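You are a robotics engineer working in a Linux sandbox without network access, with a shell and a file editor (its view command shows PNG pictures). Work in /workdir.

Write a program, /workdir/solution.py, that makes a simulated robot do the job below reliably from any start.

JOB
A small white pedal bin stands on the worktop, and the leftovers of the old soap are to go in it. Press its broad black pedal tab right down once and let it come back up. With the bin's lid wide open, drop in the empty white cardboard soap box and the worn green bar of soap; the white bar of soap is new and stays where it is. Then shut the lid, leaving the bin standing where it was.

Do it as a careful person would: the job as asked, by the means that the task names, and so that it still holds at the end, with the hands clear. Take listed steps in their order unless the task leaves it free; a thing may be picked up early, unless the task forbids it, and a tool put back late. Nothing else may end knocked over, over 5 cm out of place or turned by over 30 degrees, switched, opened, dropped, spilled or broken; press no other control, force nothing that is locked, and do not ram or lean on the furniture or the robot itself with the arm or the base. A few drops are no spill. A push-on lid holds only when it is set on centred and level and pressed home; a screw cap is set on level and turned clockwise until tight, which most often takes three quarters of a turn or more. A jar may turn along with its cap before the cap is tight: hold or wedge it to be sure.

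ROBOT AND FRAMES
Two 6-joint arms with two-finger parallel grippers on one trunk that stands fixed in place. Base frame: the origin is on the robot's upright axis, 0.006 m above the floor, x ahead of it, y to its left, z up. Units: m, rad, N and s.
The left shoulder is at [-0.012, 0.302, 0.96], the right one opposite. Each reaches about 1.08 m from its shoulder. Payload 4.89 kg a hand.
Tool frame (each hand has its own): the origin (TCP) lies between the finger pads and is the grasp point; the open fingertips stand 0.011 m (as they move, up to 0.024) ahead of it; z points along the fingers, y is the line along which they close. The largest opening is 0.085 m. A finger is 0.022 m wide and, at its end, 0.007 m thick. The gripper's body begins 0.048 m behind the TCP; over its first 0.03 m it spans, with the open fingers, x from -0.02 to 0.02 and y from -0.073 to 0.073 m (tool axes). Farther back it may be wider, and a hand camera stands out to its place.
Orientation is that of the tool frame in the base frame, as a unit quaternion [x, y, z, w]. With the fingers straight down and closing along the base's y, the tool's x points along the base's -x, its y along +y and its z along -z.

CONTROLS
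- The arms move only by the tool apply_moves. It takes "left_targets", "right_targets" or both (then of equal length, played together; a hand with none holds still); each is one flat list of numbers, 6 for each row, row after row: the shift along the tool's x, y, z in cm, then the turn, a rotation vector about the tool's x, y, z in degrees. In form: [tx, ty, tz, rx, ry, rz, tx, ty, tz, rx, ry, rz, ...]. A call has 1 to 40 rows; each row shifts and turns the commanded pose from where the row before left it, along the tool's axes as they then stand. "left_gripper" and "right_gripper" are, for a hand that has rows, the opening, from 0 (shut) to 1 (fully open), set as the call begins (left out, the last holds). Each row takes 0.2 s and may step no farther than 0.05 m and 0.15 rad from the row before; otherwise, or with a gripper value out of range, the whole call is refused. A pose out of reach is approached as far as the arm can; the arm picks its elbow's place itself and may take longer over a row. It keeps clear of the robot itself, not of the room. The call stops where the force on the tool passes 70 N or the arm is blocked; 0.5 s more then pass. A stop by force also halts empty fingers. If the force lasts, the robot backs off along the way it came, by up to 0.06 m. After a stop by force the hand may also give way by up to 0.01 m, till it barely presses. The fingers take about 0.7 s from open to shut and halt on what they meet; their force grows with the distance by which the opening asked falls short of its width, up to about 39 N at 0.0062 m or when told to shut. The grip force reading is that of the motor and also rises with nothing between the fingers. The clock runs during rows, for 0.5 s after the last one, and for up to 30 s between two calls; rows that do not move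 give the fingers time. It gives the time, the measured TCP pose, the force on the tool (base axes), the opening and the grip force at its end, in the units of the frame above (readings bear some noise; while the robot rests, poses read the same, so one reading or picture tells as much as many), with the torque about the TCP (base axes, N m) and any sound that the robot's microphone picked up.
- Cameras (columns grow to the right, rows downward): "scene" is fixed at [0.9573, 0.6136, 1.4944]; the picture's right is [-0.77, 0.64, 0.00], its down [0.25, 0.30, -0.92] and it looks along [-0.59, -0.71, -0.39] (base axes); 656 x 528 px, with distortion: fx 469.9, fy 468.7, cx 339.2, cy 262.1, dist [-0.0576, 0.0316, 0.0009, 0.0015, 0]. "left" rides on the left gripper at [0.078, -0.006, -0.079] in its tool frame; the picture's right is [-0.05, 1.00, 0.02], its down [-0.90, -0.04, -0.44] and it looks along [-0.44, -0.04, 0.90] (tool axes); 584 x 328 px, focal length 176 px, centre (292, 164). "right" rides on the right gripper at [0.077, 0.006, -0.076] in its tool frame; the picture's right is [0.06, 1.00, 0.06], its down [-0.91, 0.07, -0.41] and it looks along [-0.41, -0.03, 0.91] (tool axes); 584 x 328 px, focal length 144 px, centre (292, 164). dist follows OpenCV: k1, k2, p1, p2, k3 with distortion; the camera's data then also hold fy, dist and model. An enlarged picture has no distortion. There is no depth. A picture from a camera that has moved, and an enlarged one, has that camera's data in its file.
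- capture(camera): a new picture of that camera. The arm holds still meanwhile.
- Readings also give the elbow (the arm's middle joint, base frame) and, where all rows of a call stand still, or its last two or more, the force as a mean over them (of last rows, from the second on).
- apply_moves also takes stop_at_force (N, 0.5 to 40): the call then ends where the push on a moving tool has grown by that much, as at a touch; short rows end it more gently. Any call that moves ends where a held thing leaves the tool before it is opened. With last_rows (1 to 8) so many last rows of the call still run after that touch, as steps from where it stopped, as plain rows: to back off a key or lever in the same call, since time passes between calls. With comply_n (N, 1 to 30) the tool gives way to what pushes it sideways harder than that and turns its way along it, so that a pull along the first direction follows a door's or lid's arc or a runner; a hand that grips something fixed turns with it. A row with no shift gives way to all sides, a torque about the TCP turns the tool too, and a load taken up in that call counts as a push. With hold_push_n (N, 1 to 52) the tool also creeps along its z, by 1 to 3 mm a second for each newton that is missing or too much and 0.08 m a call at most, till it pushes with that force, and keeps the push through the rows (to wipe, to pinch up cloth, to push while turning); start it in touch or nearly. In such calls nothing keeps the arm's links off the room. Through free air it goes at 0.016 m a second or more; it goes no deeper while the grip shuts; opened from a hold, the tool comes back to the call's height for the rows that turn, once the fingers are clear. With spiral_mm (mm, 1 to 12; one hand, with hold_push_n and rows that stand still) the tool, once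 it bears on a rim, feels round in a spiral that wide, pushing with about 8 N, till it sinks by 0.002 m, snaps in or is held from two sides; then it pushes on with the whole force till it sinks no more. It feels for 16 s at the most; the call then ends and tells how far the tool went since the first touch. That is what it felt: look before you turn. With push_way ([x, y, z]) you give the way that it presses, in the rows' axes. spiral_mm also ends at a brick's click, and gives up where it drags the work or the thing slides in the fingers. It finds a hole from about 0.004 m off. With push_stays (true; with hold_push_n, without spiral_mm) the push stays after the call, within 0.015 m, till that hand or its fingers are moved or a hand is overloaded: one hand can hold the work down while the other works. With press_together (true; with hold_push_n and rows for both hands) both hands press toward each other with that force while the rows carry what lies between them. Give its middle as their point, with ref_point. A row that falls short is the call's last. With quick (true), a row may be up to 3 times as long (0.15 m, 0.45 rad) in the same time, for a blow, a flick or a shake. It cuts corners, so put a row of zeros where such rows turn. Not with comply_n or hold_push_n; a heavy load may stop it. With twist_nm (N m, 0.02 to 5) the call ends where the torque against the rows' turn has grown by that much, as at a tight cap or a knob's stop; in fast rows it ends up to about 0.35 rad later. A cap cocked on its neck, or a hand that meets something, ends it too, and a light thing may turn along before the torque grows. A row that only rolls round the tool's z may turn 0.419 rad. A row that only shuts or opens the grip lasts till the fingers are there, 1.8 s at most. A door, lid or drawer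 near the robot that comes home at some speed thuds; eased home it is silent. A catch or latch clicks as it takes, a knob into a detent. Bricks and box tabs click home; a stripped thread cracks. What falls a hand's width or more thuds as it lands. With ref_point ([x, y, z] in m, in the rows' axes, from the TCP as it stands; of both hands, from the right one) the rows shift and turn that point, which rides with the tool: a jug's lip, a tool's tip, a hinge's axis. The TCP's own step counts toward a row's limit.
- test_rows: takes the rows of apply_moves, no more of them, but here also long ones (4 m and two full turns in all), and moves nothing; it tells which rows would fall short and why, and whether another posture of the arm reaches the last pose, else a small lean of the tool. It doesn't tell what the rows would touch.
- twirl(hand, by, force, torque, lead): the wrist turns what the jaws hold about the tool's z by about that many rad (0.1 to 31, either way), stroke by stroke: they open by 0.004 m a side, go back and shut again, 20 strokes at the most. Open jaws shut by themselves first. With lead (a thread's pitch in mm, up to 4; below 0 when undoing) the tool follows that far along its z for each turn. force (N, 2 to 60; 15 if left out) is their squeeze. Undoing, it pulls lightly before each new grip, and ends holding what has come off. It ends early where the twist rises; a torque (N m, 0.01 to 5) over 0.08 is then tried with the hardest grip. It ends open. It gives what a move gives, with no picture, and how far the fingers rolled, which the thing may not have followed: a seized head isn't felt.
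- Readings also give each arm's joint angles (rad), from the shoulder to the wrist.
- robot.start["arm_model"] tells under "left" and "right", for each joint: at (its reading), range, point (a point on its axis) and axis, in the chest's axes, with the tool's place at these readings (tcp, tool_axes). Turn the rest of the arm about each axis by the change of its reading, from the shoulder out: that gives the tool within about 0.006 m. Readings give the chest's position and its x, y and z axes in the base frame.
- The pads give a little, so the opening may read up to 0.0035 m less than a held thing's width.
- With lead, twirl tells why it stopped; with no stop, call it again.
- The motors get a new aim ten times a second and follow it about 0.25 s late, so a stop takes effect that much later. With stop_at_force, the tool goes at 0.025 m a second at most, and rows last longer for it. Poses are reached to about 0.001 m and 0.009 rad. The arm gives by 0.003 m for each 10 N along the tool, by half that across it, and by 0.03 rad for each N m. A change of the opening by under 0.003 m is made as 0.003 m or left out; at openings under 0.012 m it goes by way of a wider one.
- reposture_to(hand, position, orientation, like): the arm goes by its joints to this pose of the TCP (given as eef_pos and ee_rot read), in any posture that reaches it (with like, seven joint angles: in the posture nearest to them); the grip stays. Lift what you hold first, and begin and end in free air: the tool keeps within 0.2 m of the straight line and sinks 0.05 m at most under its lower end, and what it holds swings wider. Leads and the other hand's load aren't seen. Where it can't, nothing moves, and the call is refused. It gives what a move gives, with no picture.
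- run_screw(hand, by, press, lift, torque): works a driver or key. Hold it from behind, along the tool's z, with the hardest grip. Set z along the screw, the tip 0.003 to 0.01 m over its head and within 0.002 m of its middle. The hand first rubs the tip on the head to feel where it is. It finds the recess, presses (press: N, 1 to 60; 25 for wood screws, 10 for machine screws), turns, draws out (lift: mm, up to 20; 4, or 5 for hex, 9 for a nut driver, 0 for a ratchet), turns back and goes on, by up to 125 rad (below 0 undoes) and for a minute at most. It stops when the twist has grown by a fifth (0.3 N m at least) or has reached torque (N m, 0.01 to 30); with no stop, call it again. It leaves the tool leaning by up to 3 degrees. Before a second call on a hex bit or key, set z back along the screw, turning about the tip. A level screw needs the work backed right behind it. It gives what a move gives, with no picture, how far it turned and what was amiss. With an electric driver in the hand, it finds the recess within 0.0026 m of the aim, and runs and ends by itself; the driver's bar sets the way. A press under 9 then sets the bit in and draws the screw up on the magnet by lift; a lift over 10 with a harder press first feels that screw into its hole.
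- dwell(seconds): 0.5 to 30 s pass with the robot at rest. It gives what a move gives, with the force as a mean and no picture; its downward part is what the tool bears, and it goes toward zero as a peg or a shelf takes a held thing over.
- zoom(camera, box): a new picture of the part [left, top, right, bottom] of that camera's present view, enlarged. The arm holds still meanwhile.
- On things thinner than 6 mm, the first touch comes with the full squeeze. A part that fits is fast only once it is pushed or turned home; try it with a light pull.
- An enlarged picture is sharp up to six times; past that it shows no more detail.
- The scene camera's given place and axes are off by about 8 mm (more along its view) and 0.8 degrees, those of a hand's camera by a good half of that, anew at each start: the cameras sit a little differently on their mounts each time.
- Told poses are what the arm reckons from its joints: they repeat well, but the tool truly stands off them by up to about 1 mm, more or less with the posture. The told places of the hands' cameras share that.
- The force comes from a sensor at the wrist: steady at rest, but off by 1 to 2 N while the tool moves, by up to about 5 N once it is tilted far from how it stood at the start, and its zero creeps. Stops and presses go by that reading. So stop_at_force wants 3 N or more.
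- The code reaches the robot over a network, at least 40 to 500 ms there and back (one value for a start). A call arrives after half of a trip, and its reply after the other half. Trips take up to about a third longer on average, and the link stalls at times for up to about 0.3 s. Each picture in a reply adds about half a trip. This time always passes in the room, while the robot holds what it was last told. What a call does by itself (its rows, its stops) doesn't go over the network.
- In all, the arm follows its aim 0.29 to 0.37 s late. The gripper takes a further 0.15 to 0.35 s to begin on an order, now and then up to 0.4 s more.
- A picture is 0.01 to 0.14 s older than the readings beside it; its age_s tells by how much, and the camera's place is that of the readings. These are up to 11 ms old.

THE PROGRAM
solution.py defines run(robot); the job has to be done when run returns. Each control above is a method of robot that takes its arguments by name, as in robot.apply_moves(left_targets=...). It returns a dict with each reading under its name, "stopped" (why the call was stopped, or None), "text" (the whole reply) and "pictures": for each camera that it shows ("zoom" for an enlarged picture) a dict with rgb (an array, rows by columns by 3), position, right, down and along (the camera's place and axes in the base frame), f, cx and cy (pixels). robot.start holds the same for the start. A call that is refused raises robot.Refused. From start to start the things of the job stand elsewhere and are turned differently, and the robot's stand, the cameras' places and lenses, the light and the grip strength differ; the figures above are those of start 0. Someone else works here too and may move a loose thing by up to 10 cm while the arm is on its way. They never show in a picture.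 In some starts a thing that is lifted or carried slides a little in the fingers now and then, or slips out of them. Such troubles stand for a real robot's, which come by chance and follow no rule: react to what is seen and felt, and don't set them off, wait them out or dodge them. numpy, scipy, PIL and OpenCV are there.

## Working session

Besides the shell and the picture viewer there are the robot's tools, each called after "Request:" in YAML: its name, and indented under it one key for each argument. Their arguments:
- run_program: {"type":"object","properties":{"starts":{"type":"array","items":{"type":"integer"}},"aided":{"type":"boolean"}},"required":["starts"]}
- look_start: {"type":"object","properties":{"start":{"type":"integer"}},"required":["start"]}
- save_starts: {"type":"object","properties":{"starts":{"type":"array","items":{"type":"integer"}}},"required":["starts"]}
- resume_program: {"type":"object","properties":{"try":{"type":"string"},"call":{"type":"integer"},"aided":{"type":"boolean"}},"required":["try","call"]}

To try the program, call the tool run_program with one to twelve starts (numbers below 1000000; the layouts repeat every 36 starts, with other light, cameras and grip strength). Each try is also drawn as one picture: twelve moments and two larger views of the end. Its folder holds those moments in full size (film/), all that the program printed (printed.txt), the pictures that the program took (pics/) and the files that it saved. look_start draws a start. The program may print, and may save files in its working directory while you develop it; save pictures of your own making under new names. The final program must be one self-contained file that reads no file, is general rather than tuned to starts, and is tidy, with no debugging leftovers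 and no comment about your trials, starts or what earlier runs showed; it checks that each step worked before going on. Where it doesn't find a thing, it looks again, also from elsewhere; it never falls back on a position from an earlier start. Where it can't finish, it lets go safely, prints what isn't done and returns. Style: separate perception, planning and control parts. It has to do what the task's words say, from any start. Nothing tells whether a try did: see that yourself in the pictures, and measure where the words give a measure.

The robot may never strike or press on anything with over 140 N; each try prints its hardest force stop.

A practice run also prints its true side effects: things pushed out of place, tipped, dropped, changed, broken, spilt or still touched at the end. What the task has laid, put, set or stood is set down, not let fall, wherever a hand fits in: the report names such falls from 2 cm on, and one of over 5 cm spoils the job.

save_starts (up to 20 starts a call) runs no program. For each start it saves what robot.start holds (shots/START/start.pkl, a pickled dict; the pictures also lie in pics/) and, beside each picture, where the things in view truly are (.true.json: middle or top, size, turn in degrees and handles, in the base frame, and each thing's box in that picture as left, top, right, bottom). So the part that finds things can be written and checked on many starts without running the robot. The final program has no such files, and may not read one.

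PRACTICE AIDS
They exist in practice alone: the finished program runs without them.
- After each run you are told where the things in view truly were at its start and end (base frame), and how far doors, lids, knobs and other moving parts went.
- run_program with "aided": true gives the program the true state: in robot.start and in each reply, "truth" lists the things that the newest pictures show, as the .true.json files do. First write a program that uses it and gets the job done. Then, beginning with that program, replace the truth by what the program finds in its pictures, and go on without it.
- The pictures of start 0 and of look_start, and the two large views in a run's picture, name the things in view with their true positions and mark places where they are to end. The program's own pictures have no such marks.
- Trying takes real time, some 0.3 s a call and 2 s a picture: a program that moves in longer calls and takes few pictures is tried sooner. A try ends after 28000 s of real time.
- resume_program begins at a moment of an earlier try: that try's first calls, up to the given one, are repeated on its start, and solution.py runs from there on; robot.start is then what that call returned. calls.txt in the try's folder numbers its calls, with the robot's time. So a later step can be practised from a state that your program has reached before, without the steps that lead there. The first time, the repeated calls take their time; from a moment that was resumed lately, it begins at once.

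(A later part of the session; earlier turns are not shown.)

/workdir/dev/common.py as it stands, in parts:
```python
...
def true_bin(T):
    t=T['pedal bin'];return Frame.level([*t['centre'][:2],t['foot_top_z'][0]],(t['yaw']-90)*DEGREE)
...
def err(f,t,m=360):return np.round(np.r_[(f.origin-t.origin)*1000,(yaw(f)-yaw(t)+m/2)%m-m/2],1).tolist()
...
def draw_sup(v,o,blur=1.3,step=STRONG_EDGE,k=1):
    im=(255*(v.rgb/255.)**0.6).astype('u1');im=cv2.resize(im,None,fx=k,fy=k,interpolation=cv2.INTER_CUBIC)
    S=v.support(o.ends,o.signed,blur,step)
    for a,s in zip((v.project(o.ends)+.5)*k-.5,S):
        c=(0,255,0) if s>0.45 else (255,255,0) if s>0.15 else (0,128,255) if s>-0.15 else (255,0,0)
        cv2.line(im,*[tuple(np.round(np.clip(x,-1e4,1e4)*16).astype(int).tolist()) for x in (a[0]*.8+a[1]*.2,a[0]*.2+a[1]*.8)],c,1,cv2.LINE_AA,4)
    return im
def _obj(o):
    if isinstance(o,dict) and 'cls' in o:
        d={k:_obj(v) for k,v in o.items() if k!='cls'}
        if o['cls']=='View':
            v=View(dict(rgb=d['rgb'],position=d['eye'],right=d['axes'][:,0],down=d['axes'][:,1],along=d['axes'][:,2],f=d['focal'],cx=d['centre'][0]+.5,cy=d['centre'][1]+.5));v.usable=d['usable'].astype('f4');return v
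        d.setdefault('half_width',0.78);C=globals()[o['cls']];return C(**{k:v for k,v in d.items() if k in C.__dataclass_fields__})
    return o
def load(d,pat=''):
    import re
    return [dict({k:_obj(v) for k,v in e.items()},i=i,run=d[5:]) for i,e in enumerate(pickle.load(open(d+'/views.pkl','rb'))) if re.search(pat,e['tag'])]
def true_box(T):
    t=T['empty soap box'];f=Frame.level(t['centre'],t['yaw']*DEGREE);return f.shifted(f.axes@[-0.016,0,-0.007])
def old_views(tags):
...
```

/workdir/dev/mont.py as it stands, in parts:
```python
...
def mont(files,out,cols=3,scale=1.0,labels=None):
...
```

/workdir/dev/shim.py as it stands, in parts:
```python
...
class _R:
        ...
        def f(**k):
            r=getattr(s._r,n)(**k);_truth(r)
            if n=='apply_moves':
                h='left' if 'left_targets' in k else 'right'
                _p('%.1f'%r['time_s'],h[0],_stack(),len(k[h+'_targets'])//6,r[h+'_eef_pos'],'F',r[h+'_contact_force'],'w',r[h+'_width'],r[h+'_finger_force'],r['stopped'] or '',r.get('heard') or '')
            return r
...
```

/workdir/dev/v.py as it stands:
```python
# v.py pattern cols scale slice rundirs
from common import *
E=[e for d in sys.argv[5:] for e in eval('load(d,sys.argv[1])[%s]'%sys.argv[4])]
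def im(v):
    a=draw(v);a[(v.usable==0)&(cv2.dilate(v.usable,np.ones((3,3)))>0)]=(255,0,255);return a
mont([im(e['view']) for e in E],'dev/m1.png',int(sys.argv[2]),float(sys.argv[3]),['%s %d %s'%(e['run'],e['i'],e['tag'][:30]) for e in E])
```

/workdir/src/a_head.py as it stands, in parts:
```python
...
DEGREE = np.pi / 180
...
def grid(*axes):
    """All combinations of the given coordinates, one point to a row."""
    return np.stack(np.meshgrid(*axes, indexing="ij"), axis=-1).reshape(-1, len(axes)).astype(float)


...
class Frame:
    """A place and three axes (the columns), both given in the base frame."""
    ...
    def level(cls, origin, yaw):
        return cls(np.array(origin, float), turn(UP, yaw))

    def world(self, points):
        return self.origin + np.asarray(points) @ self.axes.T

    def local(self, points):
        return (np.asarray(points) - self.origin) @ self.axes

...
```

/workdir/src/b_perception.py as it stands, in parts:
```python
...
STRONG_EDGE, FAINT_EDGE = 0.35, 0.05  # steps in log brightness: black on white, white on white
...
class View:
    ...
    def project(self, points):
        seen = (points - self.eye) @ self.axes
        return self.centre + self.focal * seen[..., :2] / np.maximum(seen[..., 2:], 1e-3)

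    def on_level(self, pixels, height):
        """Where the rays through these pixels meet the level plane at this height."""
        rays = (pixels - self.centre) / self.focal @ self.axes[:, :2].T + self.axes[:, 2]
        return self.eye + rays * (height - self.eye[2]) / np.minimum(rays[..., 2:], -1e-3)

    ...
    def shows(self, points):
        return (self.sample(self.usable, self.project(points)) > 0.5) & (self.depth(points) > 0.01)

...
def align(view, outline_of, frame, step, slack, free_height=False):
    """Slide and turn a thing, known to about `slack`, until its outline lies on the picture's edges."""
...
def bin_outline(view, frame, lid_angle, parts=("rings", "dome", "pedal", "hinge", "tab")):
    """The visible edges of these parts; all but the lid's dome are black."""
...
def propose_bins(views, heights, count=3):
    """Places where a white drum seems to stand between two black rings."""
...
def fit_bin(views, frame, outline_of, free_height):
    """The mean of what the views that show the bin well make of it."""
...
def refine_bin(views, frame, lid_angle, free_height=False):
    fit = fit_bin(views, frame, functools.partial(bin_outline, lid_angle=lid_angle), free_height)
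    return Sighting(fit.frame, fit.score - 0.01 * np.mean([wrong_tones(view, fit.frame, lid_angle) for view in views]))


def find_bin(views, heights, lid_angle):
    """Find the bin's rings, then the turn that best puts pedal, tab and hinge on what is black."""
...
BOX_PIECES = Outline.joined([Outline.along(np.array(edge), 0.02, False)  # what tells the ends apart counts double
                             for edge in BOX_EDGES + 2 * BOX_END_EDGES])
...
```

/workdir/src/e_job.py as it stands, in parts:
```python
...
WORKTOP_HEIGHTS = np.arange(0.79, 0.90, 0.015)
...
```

Request:
run_program:
  starts: [7,13,1,4]
  aided: true

```text
start 7: the program ran to its end; ended at 223 s after 78 calls; force stops 0; side effects: none; picture: runs/010_start7/film.png
truly, at the start (base frame, m): pedal middle [0.464, -0.04, 0.873], turned to -0.0 degrees (shut 0.0, open 6.0); pedal bin lid middle [0.443, -0.157, 1.077], turned to -0.0 degrees (shut 0.0, open 94.0); empty soap box middle [0.498, 0.086, 0.857], turned 102.0 degrees; pedal bin middle [0.443, -0.158, 0.946], turned 170.0 degrees; bar of soap middle [0.462, -0.418, 0.845], turned 49.0 degrees
truly, at the end (base frame, m): pedal middle [0.464, -0.04, 0.873], turned to -0.0 degrees (shut 0.0, open 6.0); pedal bin lid middle [0.443, -0.157, 1.077], turned to -0.0 degrees (shut 0.0, open 94.0); empty soap box middle [0.419, -0.15, 0.881], turned -117.0 degrees; pedal bin middle [0.443, -0.158, 0.946], turned 170.0 degrees; bar of soap middle [0.472, -0.196, 0.869], turned 21.0 degrees
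truly, parts that move: pedal turns from 0 (shut) to 6 (open) degrees: -0 at the start, -0 to 6.5 on the way, -0 at the end; pedal bin lid turns from 0 (shut) to 94 (open) degrees: -0 at the start, -0 to 94 on the way, -0 at the end; left wash counter cupboard door turns from 0 (shut) to 94 (open) degrees: 0 at the start, 0 to 0 on the way, 0 at the end; top right wash counter drawer slides from 0 (shut) to 605 (open) mm: 0 at the start, 0 to 0 on the way, 0 at the end; second right wash counter drawer slides from 0 (shut) to 605 (open) mm: -0 at the start, -0 to -0 on the way, -0 at the end
The soap box and the green soap are in the bin, and its lid is shut.
cpu 20 pics 20

start 13: the program ran to its end; ended at 22 s after 24 calls; force stops 0; side effects: none; picture: runs/010_start13/film.png
truly, at the start (base frame, m): pedal middle [0.784, 0.001, 0.869], turned to -0.0 degrees (shut 0.0, open 6.0); pedal bin lid middle [0.673, 0.045, 1.073], turned to -0.0 degrees (shut 0.0, open 94.0); empty soap box middle [0.467, 0.133, 0.854], turned 90.0 degrees; pedal bin middle [0.672, 0.046, 0.943], turned 68.0 degrees; bar of soap middle [0.421, -0.126, 0.841], turned 36.0 degrees
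truly, at the end (base frame, m): pedal middle [0.784, 0.001, 0.869], turned to -0.0 degrees (shut 0.0, open 6.0); pedal bin lid middle [0.673, 0.045, 1.073], turned to -0.0 degrees (shut 0.0, open 94.0); empty soap box middle [0.467, 0.133, 0.854], turned 90.0 degrees; pedal bin middle [0.672, 0.046, 0.943], turned 68.0 degrees; bar of soap middle [0.421, -0.126, 0.841], turned 36.0 degrees
truly, parts that move: pedal turns from 0 (shut) to 6 (open) degrees: -0 at the start, -0 to -0 on the way, -0 at the end; pedal bin lid turns from 0 (shut) to 94 (open) degrees: -0 at the start, -0 to -0 on the way, -0 at the end
Stopping, as the bin is nowhere to be seen. Not done: find the bin, press the pedal and open the lid wide, drop the soap box in, drop the green soap in, shut the lid.
cpu 9 pics 18

start 1: the program ran to its end; ended at 104 s after 46 calls; force stops 0; side effects: none; picture: runs/010_start1/film.png
truly, at the start (base frame, m): pedal middle [0.352, -0.072, 0.876], turned to -0.0 degrees (shut 0.0, open 6.0); pedal bin lid middle [0.469, -0.09, 1.08], turned to -0.0 degrees (shut 0.0, open 94.0); empty soap box middle [0.42, 0.259, 0.86], turned 82.0 degrees; pedal bin middle [0.471, -0.09, 0.949], turned -99.0 degrees; bar of soap middle [0.374, -0.485, 0.848], turned 59.0 degrees
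truly, at the end (base frame, m): pedal middle [0.352, -0.073, 0.876], turned to -0.0 degrees (shut 0.0, open 6.0); pedal bin lid middle [0.585, -0.107, 1.161], turned to 94.0 degrees (shut 0.0, open 94.0); empty soap box middle [0.42, 0.259, 0.86], turned 82.0 degrees; pedal bin middle [0.471, -0.09, 0.949], turned -98.0 degrees; bar of soap middle [0.374, -0.485, 0.848], turned 59.0 degrees
truly, parts that move: pedal turns from 0 (shut) to 6 (open) degrees: -0 at the start, -0 to 6.5 on the way, -0 at the end; pedal bin lid turns from 0 (shut) to 94 (open) degrees: -0 at the start, -0 to 94 on the way, 94 at the end; right wash counter cupboard door turns from 0 (shut) to 94 (open) degrees: 0 at the start, 0 to 0 on the way, 0 at the end
Stopping, as the lid doesn't stay open. Not done: press the pedal and open the lid wide, drop the soap box in, drop the green soap in, shut the lid.
cpu 15 pics 14

start 4: the program ran to its end; ended at 201 s after 85 calls; force stops 0; side effects: none; picture: runs/010_start4/film.png
truly, at the start (base frame, m): pedal middle [0.553, 0.031, 0.888], turned to -0.0 degrees (shut 0.0, open 6.0); pedal bin lid middle [0.665, 0.07, 1.092], turned to -0.0 degrees (shut 0.0, open 94.0); empty soap box middle [0.551, 0.536, 0.872], turned -114.0 degrees; pedal bin middle [0.666, 0.07, 0.961], turned -71.0 degrees; bar of soap middle [0.55, -0.194, 0.86], turned 178.0 degrees
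truly, at the end (base frame, m): pedal middle [0.553, 0.031, 0.888], turned to -0.0 degrees (shut 0.0, open 6.0); pedal bin lid middle [0.776, 0.108, 1.173], turned to 94.0 degrees (shut 0.0, open 94.0); empty soap box middle [0.551, 0.536, 0.872], turned -114.0 degrees; pedal bin middle [0.666, 0.07, 0.961], turned -71.0 degrees; bar of soap middle [0.55, -0.194, 0.86], turned 178.0 degrees; toothbrush middle [0.716, 0.548, 0.857], turned -176.0 degrees; toothbrush middle [0.763, 0.5, 0.857], turned -166.0 degrees; comb middle [0.896, 0.571, 0.851], turned 104.0 degrees; lid middle [1.008, 0.52, 1.05], turned 0.0 degrees; mouthwash bottle middle [1.008, 0.52, 0.955], turned 0.0 degrees; face cloth middle [0.73, 0.742, 0.852], its own corners [[0.854, 0.644, 0.855], [0.831, 0.86, 0.851], [0.612, 0.837, 0.852], [0.636, 0.62, 0.851]], 100% lying open; lid middle [0.864, 0.406, 0.897], turned -94.0 degrees; conditioner bottle middle [1.029, 0.645, 0.946], turned -92.0 degrees; spray bottle middle [0.963, 0.789, 0.983], turned -64.0 degrees; body butter jar middle [0.864, 0.406, 0.873], turned -94.0 degrees; bar of soap middle [0.715, 0.371, 0.862], turned -104.0 degrees
truly, parts that move: pedal turns from 0 (shut) to 6 (open) degrees: -0 at the start, -0 to 6.5 on the way, -0 at the end; pedal bin lid turns from 0 (shut) to 94 (open) degrees: -0 at the start, -0 to 94 on the way, 94 at the end; right wash counter cupboard door turns from 0 (shut) to 94 (open) degrees: 0 at the start, 0 to 0 on the way, 0 at the end; top left wash counter drawer slides from 0 (shut) to 605 (open) mm: 0 at the start, 0 to 0 on the way, 0 at the end; conditioner bottle flip lid turns from 0 (shut) to 150 (open) degrees: -0 at the start, -0 to -0 on the way, -0 at the end; spray bottle trigger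 turns from 0 (shut) to 20 (open) degrees: -0 at the start, -0 to -0 on the way, -0 at the end
Trying again, as the fingers didn't close on the soap box.
Trying again, as the fingers didn't close on the soap box.
Trying again, as the fingers didn't close on the soap box.
Trying again, as the fingers didn't close on the soap box.
Stopping, as the fingers didn't close on the soap box. Not done: drop the soap box in, drop the green soap in, shut the lid.
cpu 16 pics 21
```

```bash
cd /workdir && tail -22 runs/010_start7/trace.txt | cut -c1-200; echo; grep -A40 hover_over runs/010_start4/trace.txt | head -14| cut -c1-260; echo; grep LID runs/010_start1/trace.txt runs/010_start4/trace.txt runs/010_start7/trace.txt; grep AREA runs/010_start7/trace.txt; python3 dev/v.py 'lid_angle|seen_in' 5 0.45 : runs/010_start1 runs/010_start7
```

```text
   AREA 158.5
146.3 l travel<go_to<look_from 20 [0.4549, 0.217, 1.4144] F [1.3, -0.1, -1.5] w 0.0853 0.1  
149.2 r set_opening<hover_over<pick_up 6 [0.4068, -0.4929, 1.4519] F [0.4, -0.6, 2.7] w 0.0772 0.0  
152.8 r travel<go_to<hover_over 13 [0.4544, -0.4304, 1.0261] F [0.6, 0.4, 0.9] w 0.0772 0.0  
154.3 r move<pick_up<throw_away 1 [0.4535, -0.4285, 1.0262] F [0.1, 0.9, 0.8] w 0.0772 0.1  
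162.0 r move<feel<pick_up 34 [0.4537, -0.4276, 0.8593] F [0.2, 0.6, 1.1] w 0.0772 0.1  
164.7 r set_opening<pick_up<throw_away 6 [0.4537, -0.4276, 0.8595] F [-0.1, 0.8, 1.8] w 0.0493 12.5  
167.0 r move<throw_away 7 [0.4524, -0.4283, 1.0258] F [0.0, 0.4, -0.6] w 0.0493 11.8  
176.7 r travel<go_to<drop_in 40 [0.4248, -0.1631, 1.1395] F [0.0, 0.2, 0.8] w 0.0493 12.0  
180.7 r move<feel<drop_in 13 [0.4254, -0.1633, 1.0755] F [-0.5, 0.1, 0.9] w 0.0493 12.0  
183.2 r set_opening<release<drop_in 6 [0.4254, -0.1633, 1.0755] F [-0.7, 0.1, 1.5] w 0.0755 0.1  thud
184.7 r move<drop_in 3 [0.4247, -0.1638, 1.139] F [-0.3, -0.3, 1.5] w 0.0755 0.0  
188.9 r travel<go_to<seen_in_bin 16 [0.4272, -0.0896, 1.1883] F [0.4, -0.2, 1.7] w 0.0755 0.0  
   AREA 7.4
190.7 l travel<go_to<look_from 2 [0.4566, 0.217, 1.4142] F [1.2, 0.0, -0.7] w 0.0853 0.0  
195.4 r travel<go_to<look_from 18 [0.4058, -0.494, 1.4495] F [0.7, -0.8, 3.4] w 0.0755 0.2  
201.1 r set_opening<shut_lid 6 [0.4058, -0.4936, 1.4494] F [0.5, -0.8, 2.9] w 0.0 31.1  
204.5 r travel<go_to<shut_lid 12 [0.4243, -0.3641, 1.3075] F [1.5, -0.1, 1.6] w 0.0 30.5  
213.0 r move<feel<shut_lid 36 [0.4363, -0.2132, 1.2666] F [1.5, -0.4, 2.3] w 0.0 30.7  
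215.9 r move<shut_lid 10 [0.4245, -0.3638, 1.308] F [1.3, 0.7, 1.9] w 0.0 30.8  
222.9 r travel<go_to<look_from 19 [0.1751, -0.1814, 1.3399] F [-0.9, -1.5, 2.1] w 0.0 30.9  
   LID -0.5 true -0.0 pedal -0.0 binerr [-1.1 -1.3  1.3]

94.5 l set_opening<hover_over<pick_up 6 [0.5326, 0.3611, 1.359] F [-1.0, 1.9, -1.6] w 0.0851 0.0  
97.7 l travel<go_to<hover_over 12 [0.6569, 0.4877, 1.039] F [0.7, 0.4, -0.1] w 0.0851 0.0  
99.7 r travel<go_to<look_from 2 [0.6257, -0.3091, 1.4251] F [0.8, -0.2, 1.1] w 0.0 27.7  
103.6 l travel<go_to<hover_over 15 [0.6687, 0.5602, 1.0378] F [-0.1, 0.0, 0.4] w 0.0851 0.0  
105.5 r travel<go_to<look_from 2 [0.6253, -0.3077, 1.4261] F [0.9, -0.5, 0.7] w 0.0 28.0  
109.0 l travel<go_to<hover_over 13 [0.7334, 0.5989, 1.0385] F [-0.1, 0.3, -0.2] w 0.0851 0.0  
110.8 r travel<go_to<look_from 2 [0.6257, -0.309, 1.4249] F [1.9, -0.7, 0.7] w 0.0 27.9  
112.2 l travel<go_to<hover_over 2 [0.7514, 0.5966, 1.0395] F [-0.7, 0.4, -0.1] w 0.0851 0.1  
114.1 r travel<go_to<look_from 2 [0.6254, -0.3076, 1.4263] F [1.5, -1.1, 1.7] w 0.0 27.5  
115.6 l travel<go_to<hover_over 3 [0.7969, 0.5994, 1.0384] F [-0.3, 0.8, -0.1] w 0.0851 0.1  
117.2 l move<pick_up<throw_away 1 [0.8027, 0.6004, 1.0392] F [-0.2, 0.3, -0.1] w 0.0851 0.1  
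124.8 l move<feel<pick_up 34 [0.803, 0.601, 0.8754] F [-0.1, 0.4, 0.3] w 0.0851 0.0  
127.5 l set_opening<pick_up<throw_away 6 [0.803, 0.601, 0.8754] F [-0.1, 0.5, 0.2] w 0.0592 0.1  
130.1 l set_opening<release<pick_up 6 [0.803, 0.601, 0.8754] F [-0.3, 0.4, 0.3] w 0.0851 0.1  

runs/010_start1/trace.txt:   LID 66.5 true 68.2 pedal 6.5 binerr [ 2.7 -0.9  1.5]
runs/010_start1/trace.txt:   LID 87.0 true 94.0 pedal -0.0 binerr [ 2.7 -0.9  1.5]
runs/010_start1/trace.txt:   LID 87.5 true 94.0 pedal -0.0 binerr [ 2.7 -0.9  1.5]
runs/010_start1/trace.txt:   LID 88.0 true 94.0 pedal -0.0 binerr [ 2.7 -0.9  1.5]
runs/010_start4/trace.txt:   LID 68.5 true 68.2 pedal 6.5 binerr [1.9 0.4 1. ]
runs/010_start4/trace.txt:   LID 92.5 true 94.0 pedal -0.0 binerr [1.9 0.4 1. ]
runs/010_start7/trace.txt:   LID 67.5 true 68.2 pedal 6.5 binerr [-1.1 -1.3  1.3]
runs/010_start7/trace.txt:   LID 94.0 true 94.0 pedal -0.0 binerr [-1.1 -1.3  1.3]
runs/010_start7/trace.txt:   LID -0.5 true -0.0 pedal -0.0 binerr [-1.1 -1.3  1.3]
   AREA 158.5
   AREA 7.4
```

View /workdir/dev/m1.png

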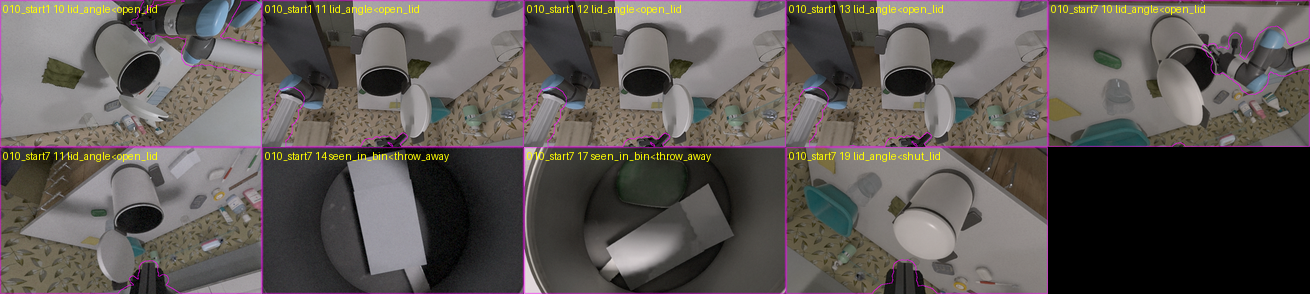

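```bash
cd /workdir && cat > dev/t11.py <<'E'
from common import *
ims=[];lab=[]
e=load('runs/010_start1','lid_angle')[1];v=e['view'];f=e['scene'].bin
body = functools.partial(bin_outline, lid_angle=0.0, parts=("rings", "hinge"))
g = Frame(align(v, body, f, STRONG_EDGE, 0.012, free_height=True).frame.origin, f.axes);print(err(g,true_bin(e['truth'])),err(f,true_bin(e['truth'])))
ims+=[draw_sup(v,bin_outline(v,g,87*DEGREE),2.2,STRONG_EDGE/2,2)[:,290:874],draw_sup(v,bin_outline(v,true_bin(e['truth']),94*DEGREE),2.2,STRONG_EDGE/2,2)[:,290:874]];lab+=['fit','true']
mont(ims,'dev/m2.png',2,1,lab)
E=load('runs/010_start13','survey')
ims=[];lab=[]
for k in range(3):
    W=[e['view'] for e in E[6*k+2:6*k+4]];C=[e['view'] for e in E[6*k+4:6*k+6]];tb=true_bin(E[-1]['truth'])
    r=find_bin(W,WORKTOP_HEIGHTS,0.0);c=refine_bin(C,r.frame,0.0,True);print(r.score,err(r.frame,tb),c.score,err(c.frame,tb),refine_bin(C,tb,0.0,True).score,refine_bin(W,tb,0.0,True).score)
    if k==0:
      for v in W:ims.append(draw_sup(v,bin_outline(v,r.frame,0)));lab.append('w')
      for v in C:ims.append(draw_sup(v,bin_outline(v,align(v,functools.partial(bin_outline,lid_angle=0),c.frame,STRONG_EDGE,.015,True).frame,0)));lab.append('c')
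mont(ims,'dev/m1.png',2,1,lab)
E
python3 dev/t11.py
```

```text
[-1.0, 13.8, 34.6, 1.1] [2.7, -0.9, 1.5, 1.1]
0.12000987 [86.0, -177.1, -23.3, -112.6] 0.07449458 [82.2, -182.2, -20.2, -113.5] 0.61680424 0.2580268
0.07839325 [-8.3, 363.3, 41.8, 81.5] -0.03220906 [-18.8, 344.2, 55.3, 85.5] 0.1821383 0.46188095
-0.0093779415 [263.6, 369.3, 16.9, -134.7] -0.031739034 [257.4, 383.9, 25.5, -129.1] 0.04951438 0.506002
```

View /workdir/dev/m2.png

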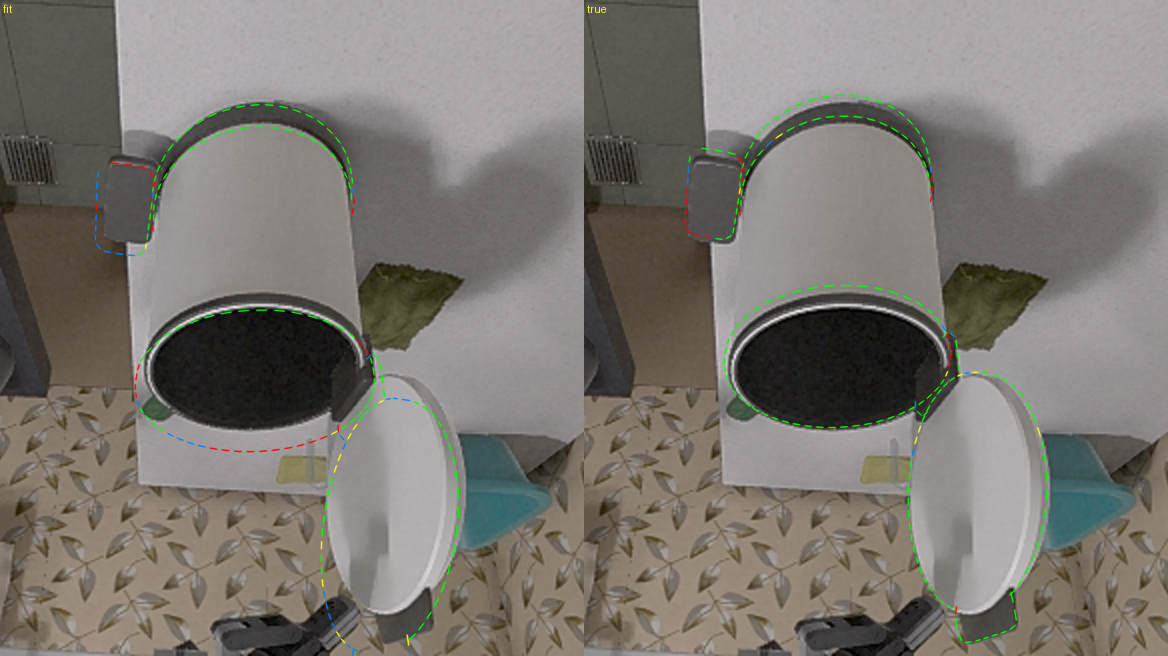

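View /workdir/dev/m1.png

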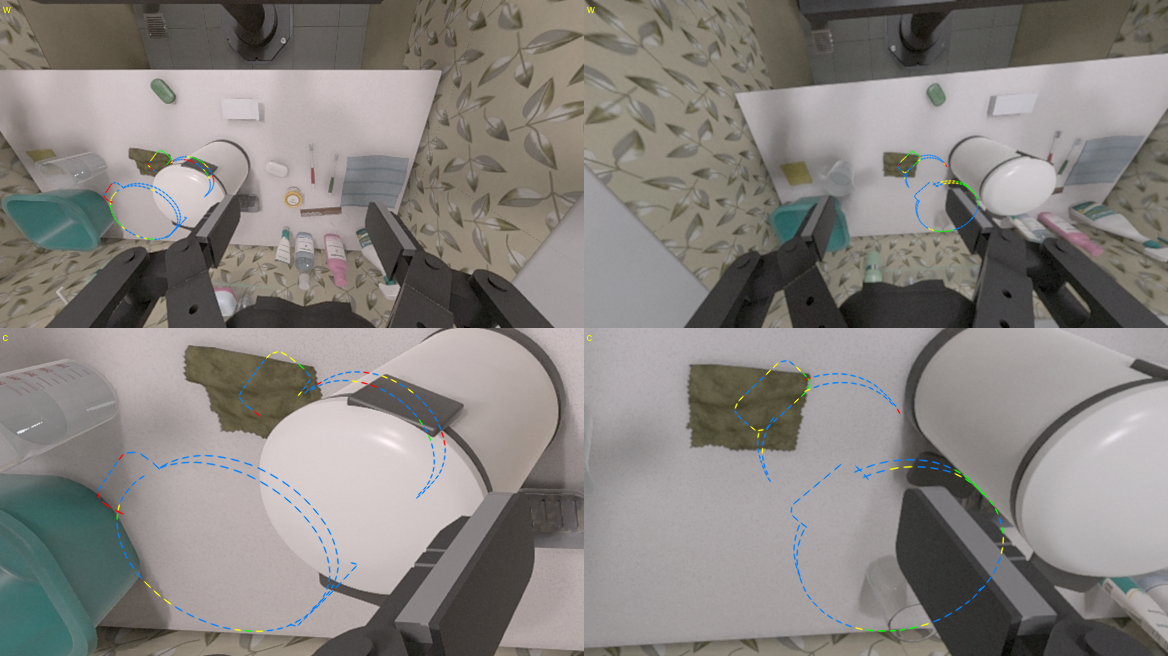

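```bash
cd /workdir && cat > dev/t11.py <<'E'
from common import *
E=load('runs/010_start13','survey')
rings = functools.partial(bin_outline, lid_angle=0.0, parts=("rings",))
for k in range(3):
    W=[e['view'] for e in E[6*k+2:6*k+4]];tb=true_bin(E[-1]['truth'])
    print([(e['tool'].local(e['view'].eye)*1000).round(1) for e in E[6*k+2:6*k+4]])
    for p in propose_bins(W,WORKTOP_HEIGHTS,6):
        r=fit_bin(W,Frame.level(p,0),rings,True);print(k,((p-tb.origin)*1000).round(),round(r.score,2),err(r.frame,tb))
E
python3 dev/t11.py; python3 dev/v.py 'view_worktop' 3 0.7 :6 runs/010_start4
```

```text
[array([ 71.9,  -2.9, -82.9]), array([ 73.9,  -4.6, -82. ])]
0 [0. 0. 5.] 0.0 [0.0, 0.0, 5.0, 22.0]
0 [ 108. -168.  -40.] 0.07 [77.6, -181.8, -18.8, -47.4]
0 [120. 264. -40.] 0.0 [120.0, 264.0, -40.0, 22.0]
0 [132. 348. -10.] 0.0 [132.0, 348.0, -10.0, 22.0]
0 [222. 384.  65.] 0.12 [230.9, 398.1, 60.3, 67.0]
0 [-60.  60. -25.] 0.0 [-60.0, 60.0, -25.0, 22.0]
[array([ 71.6,  -2.4, -81.7]), array([ 73.7,  -5.2, -81.5])]
1 [0. 0. 5.] 0.0 [0.0, 0.0, 5.0, 22.0]
1 [ 30. -66.  35.] 0.0 [30.0, -66.0, 35.0, 22.0]
1 [ 12. 420.   5.] 0.09 [-1.6, 411.8, 25.8, 21.2]
1 [132. 342.  50.] 0.05 [140.5, 339.1, 24.9, 21.0]
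1 [ -6. 348.  65.] 0.09 [-27.9, 324.5, 79.2, 148.6]
1 [276.   6.  50.] 0.08 [249.3, -8.2, 68.2, 20.7]
[array([ 71.7,  -2.1, -82. ]), array([ 73.1,  -5.1, -82. ])]
2 [0. 0. 5.] 0.24 [3.6, 3.6, -6.5, 22.6]
2 [264. 372.  20.] 0.4 [276.7, 391.4, 7.6, 3.2]
2 [180.  -6.  35.] 0.0 [180.0, -6.0, 35.0, 22.0]
2 [138.   0.  65.] 0.0 [138.0, 0.0, 65.0, 22.0]
2 [258. -24. -40.] 0.05 [226.4, -16.4, -12.9, -33.8]
2 [228. 318.  65.] 0.0 [228.0, 318.0, 65.0, 22.0]
```

View /workdir/dev/m1.png

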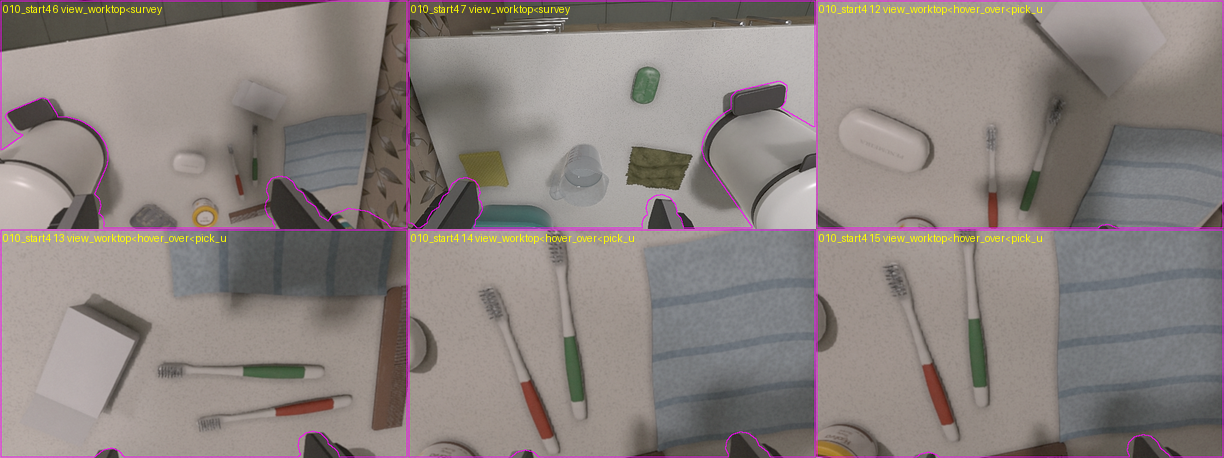

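```bash
cd /workdir && cat dev/t8.py; cat > dev/boxset.py <<'E'
# collect all worktop views with truth into dev/boxset.pkl
from common import *
def entries():
    tags=set()
    for f in glob.glob('runs/00[57]_*/log.pkl'):tags|={p['tag'] for p in pickle.load(open(f,'rb'))}
    print(sorted(tags))
entries()
E
python3 dev/boxset.py
```

```text
from common import *
for e in old_views(['tile_left','box']):
    v=e['view'];t=true_box(e['truth']);reg=((0.28,0.9),(-0.1,0.75)) if e['tag']!='box' else np.c_[t.origin[:2]-.13,t.origin[:2]+.13]
    a=find_box(v,reg,e['z'],False);v.mask(t.world(BOX_PIECES.middles*1.2));b=find_box(v,reg,e['z'],False);c=find_box(v,reg,e['z'],True)
    print(e['run'][2:].replace('_start',' '),e['tag'][:4],np.round(err(a.frame,t))[[0,1,3]],'%.2f false %.2f %.2f'%(a.score,b.score,c.score),end='\n' if e['tag']=='box' else ' | ')
['bin_left', 'bin_right', 'box', 'fingers_left', 'fingers_right', 'near_left', 'near_right', 'soap', 'start', 'survey_left', 'survey_right', 'tile_left', 'tile_right', 'wall_left', 'wall_right']
```

```bash
cd /workdir && cat > dev/boxset.py <<'E'
# collect all worktop views with truth into dev/boxset.pkl
from common import *
def plain(v):return dict(cls='View',rgb=v.rgb,eye=v.eye,axes=v.axes,focal=v.focal,centre=v.centre,usable=v.usable.astype('u1'))
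try:S=pickle.load(open('dev/boxset.pkl','rb'))
except FileNotFoundError:
    S=[dict(view=plain(e['view']),run=e['run'],tag=e['tag'],z=e['z'],truth=e['truth'],i=0) for e in old_views(['tile_left','tile_right','box','soap'])]
have={s['run'] for s in S}
for f in sorted(glob.glob('runs/*/views.pkl')):
    if f[5:-10] in have:continue
    for e in load(f[:-10],'view_worktop'):
        if 'empty soap box' in e['truth'] and e['scene']:S.append(dict(view=plain(e['view']),run=e['run'],tag=e['tag'].split('<')[1],z=e['scene'].height,truth=e['truth'],i=e['i']))
pickle.dump(S,open('dev/boxset.pkl','wb'));print(len(S))
E
cat >> dev/common.py <<'E'
def boxset():
    for e in pickle.load(open('dev/boxset.pkl','rb')):
        e['view']=v=_obj(e['view']);P=v.on_level(grid((20,564),(20,308)),e['z']);c=v.on_level(v.centre,e['z'])
        e['region']=np.c_[np.maximum(P.min(0),c-.36)[:2],np.minimum(P.max(0),c+.36)[:2]];e['box']=t=true_box(e['truth']);e['seen']=v.shows(t.world(BOX_PIECES.middles)).mean()
        e['name']='%s %d %s'%(e['run'][1:].replace('_start','s'),e['i'],e['tag'][:6]);yield e
def crop(v,im,P,n=160):
    p=v.project(P);c=p.mean(0);r=np.ptp(p,axis=0).max()*.75;M=np.array([[n/2/r,0,n/2-c[0]*n/2/r],[0,n/2/r,n/2-c[1]*n/2/r]]);return cv2.warpAffine(im,M,(n,n),flags=cv2.INTER_AREA),M
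E
python3 dev/boxset.py; cat > dev/t12.py <<'E'
from common import *
ims=[];lab=[]
for e in boxset():
    if e['seen']>.5:
        v=e['view'];im,_=crop(v,v.rgb,e['box'].world(BOX_PIECES.middles));m=np.median(im);ims.append(np.clip((im/m-1)*250+150,0,255).astype('u1'));lab.append(e['name'])
mont(ims,'dev/m1.png',8,1,lab)
E
python3 dev/t12.py
```

```text
121
```

View /workdir/dev/m1.png

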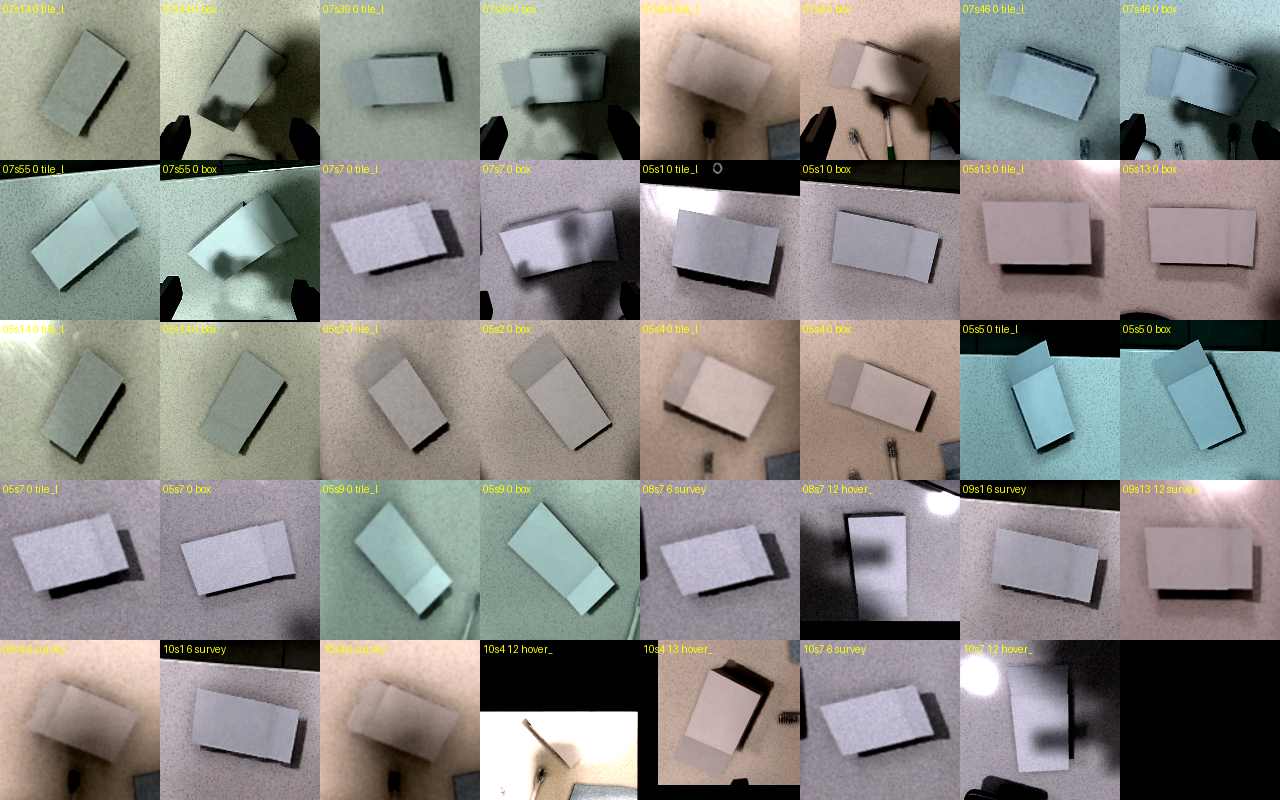

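```bash
cd /workdir && cat > dev/t12.py <<'E'
from common import *
ims=[];lab=[];big=[]
for e in boxset():
    if e['seen']>.5:
        v=e['view'];c=np.log(cv2.GaussianBlur(v.rgb.astype('f4'),(0,0),2)+8);t=c[...,2]-c[...,0]
        im,_=crop(v,t,e['box'].world(BOX_PIECES.middles),120);m=np.median(im);ims.append(np.repeat(np.clip((im-m)*1500+110,0,255).astype('u1')[...,None],3,2));lab.append('%.3f'%(im[50:70,50:70].mean()-m))
        if e['name'][:5] in('07s14','07s4 ','07s55','05s13') and e['tag']=='tile_left':big.append(np.repeat(np.clip((t-m)*1500+110,0,255).astype('u1')[...,None],3,2))
mont(ims,'dev/m1.png',10,1,lab);mont(big,'dev/m2.png',2,.8,['']*4)
E
python3 dev/t12.py
```

```text
(no output)
```

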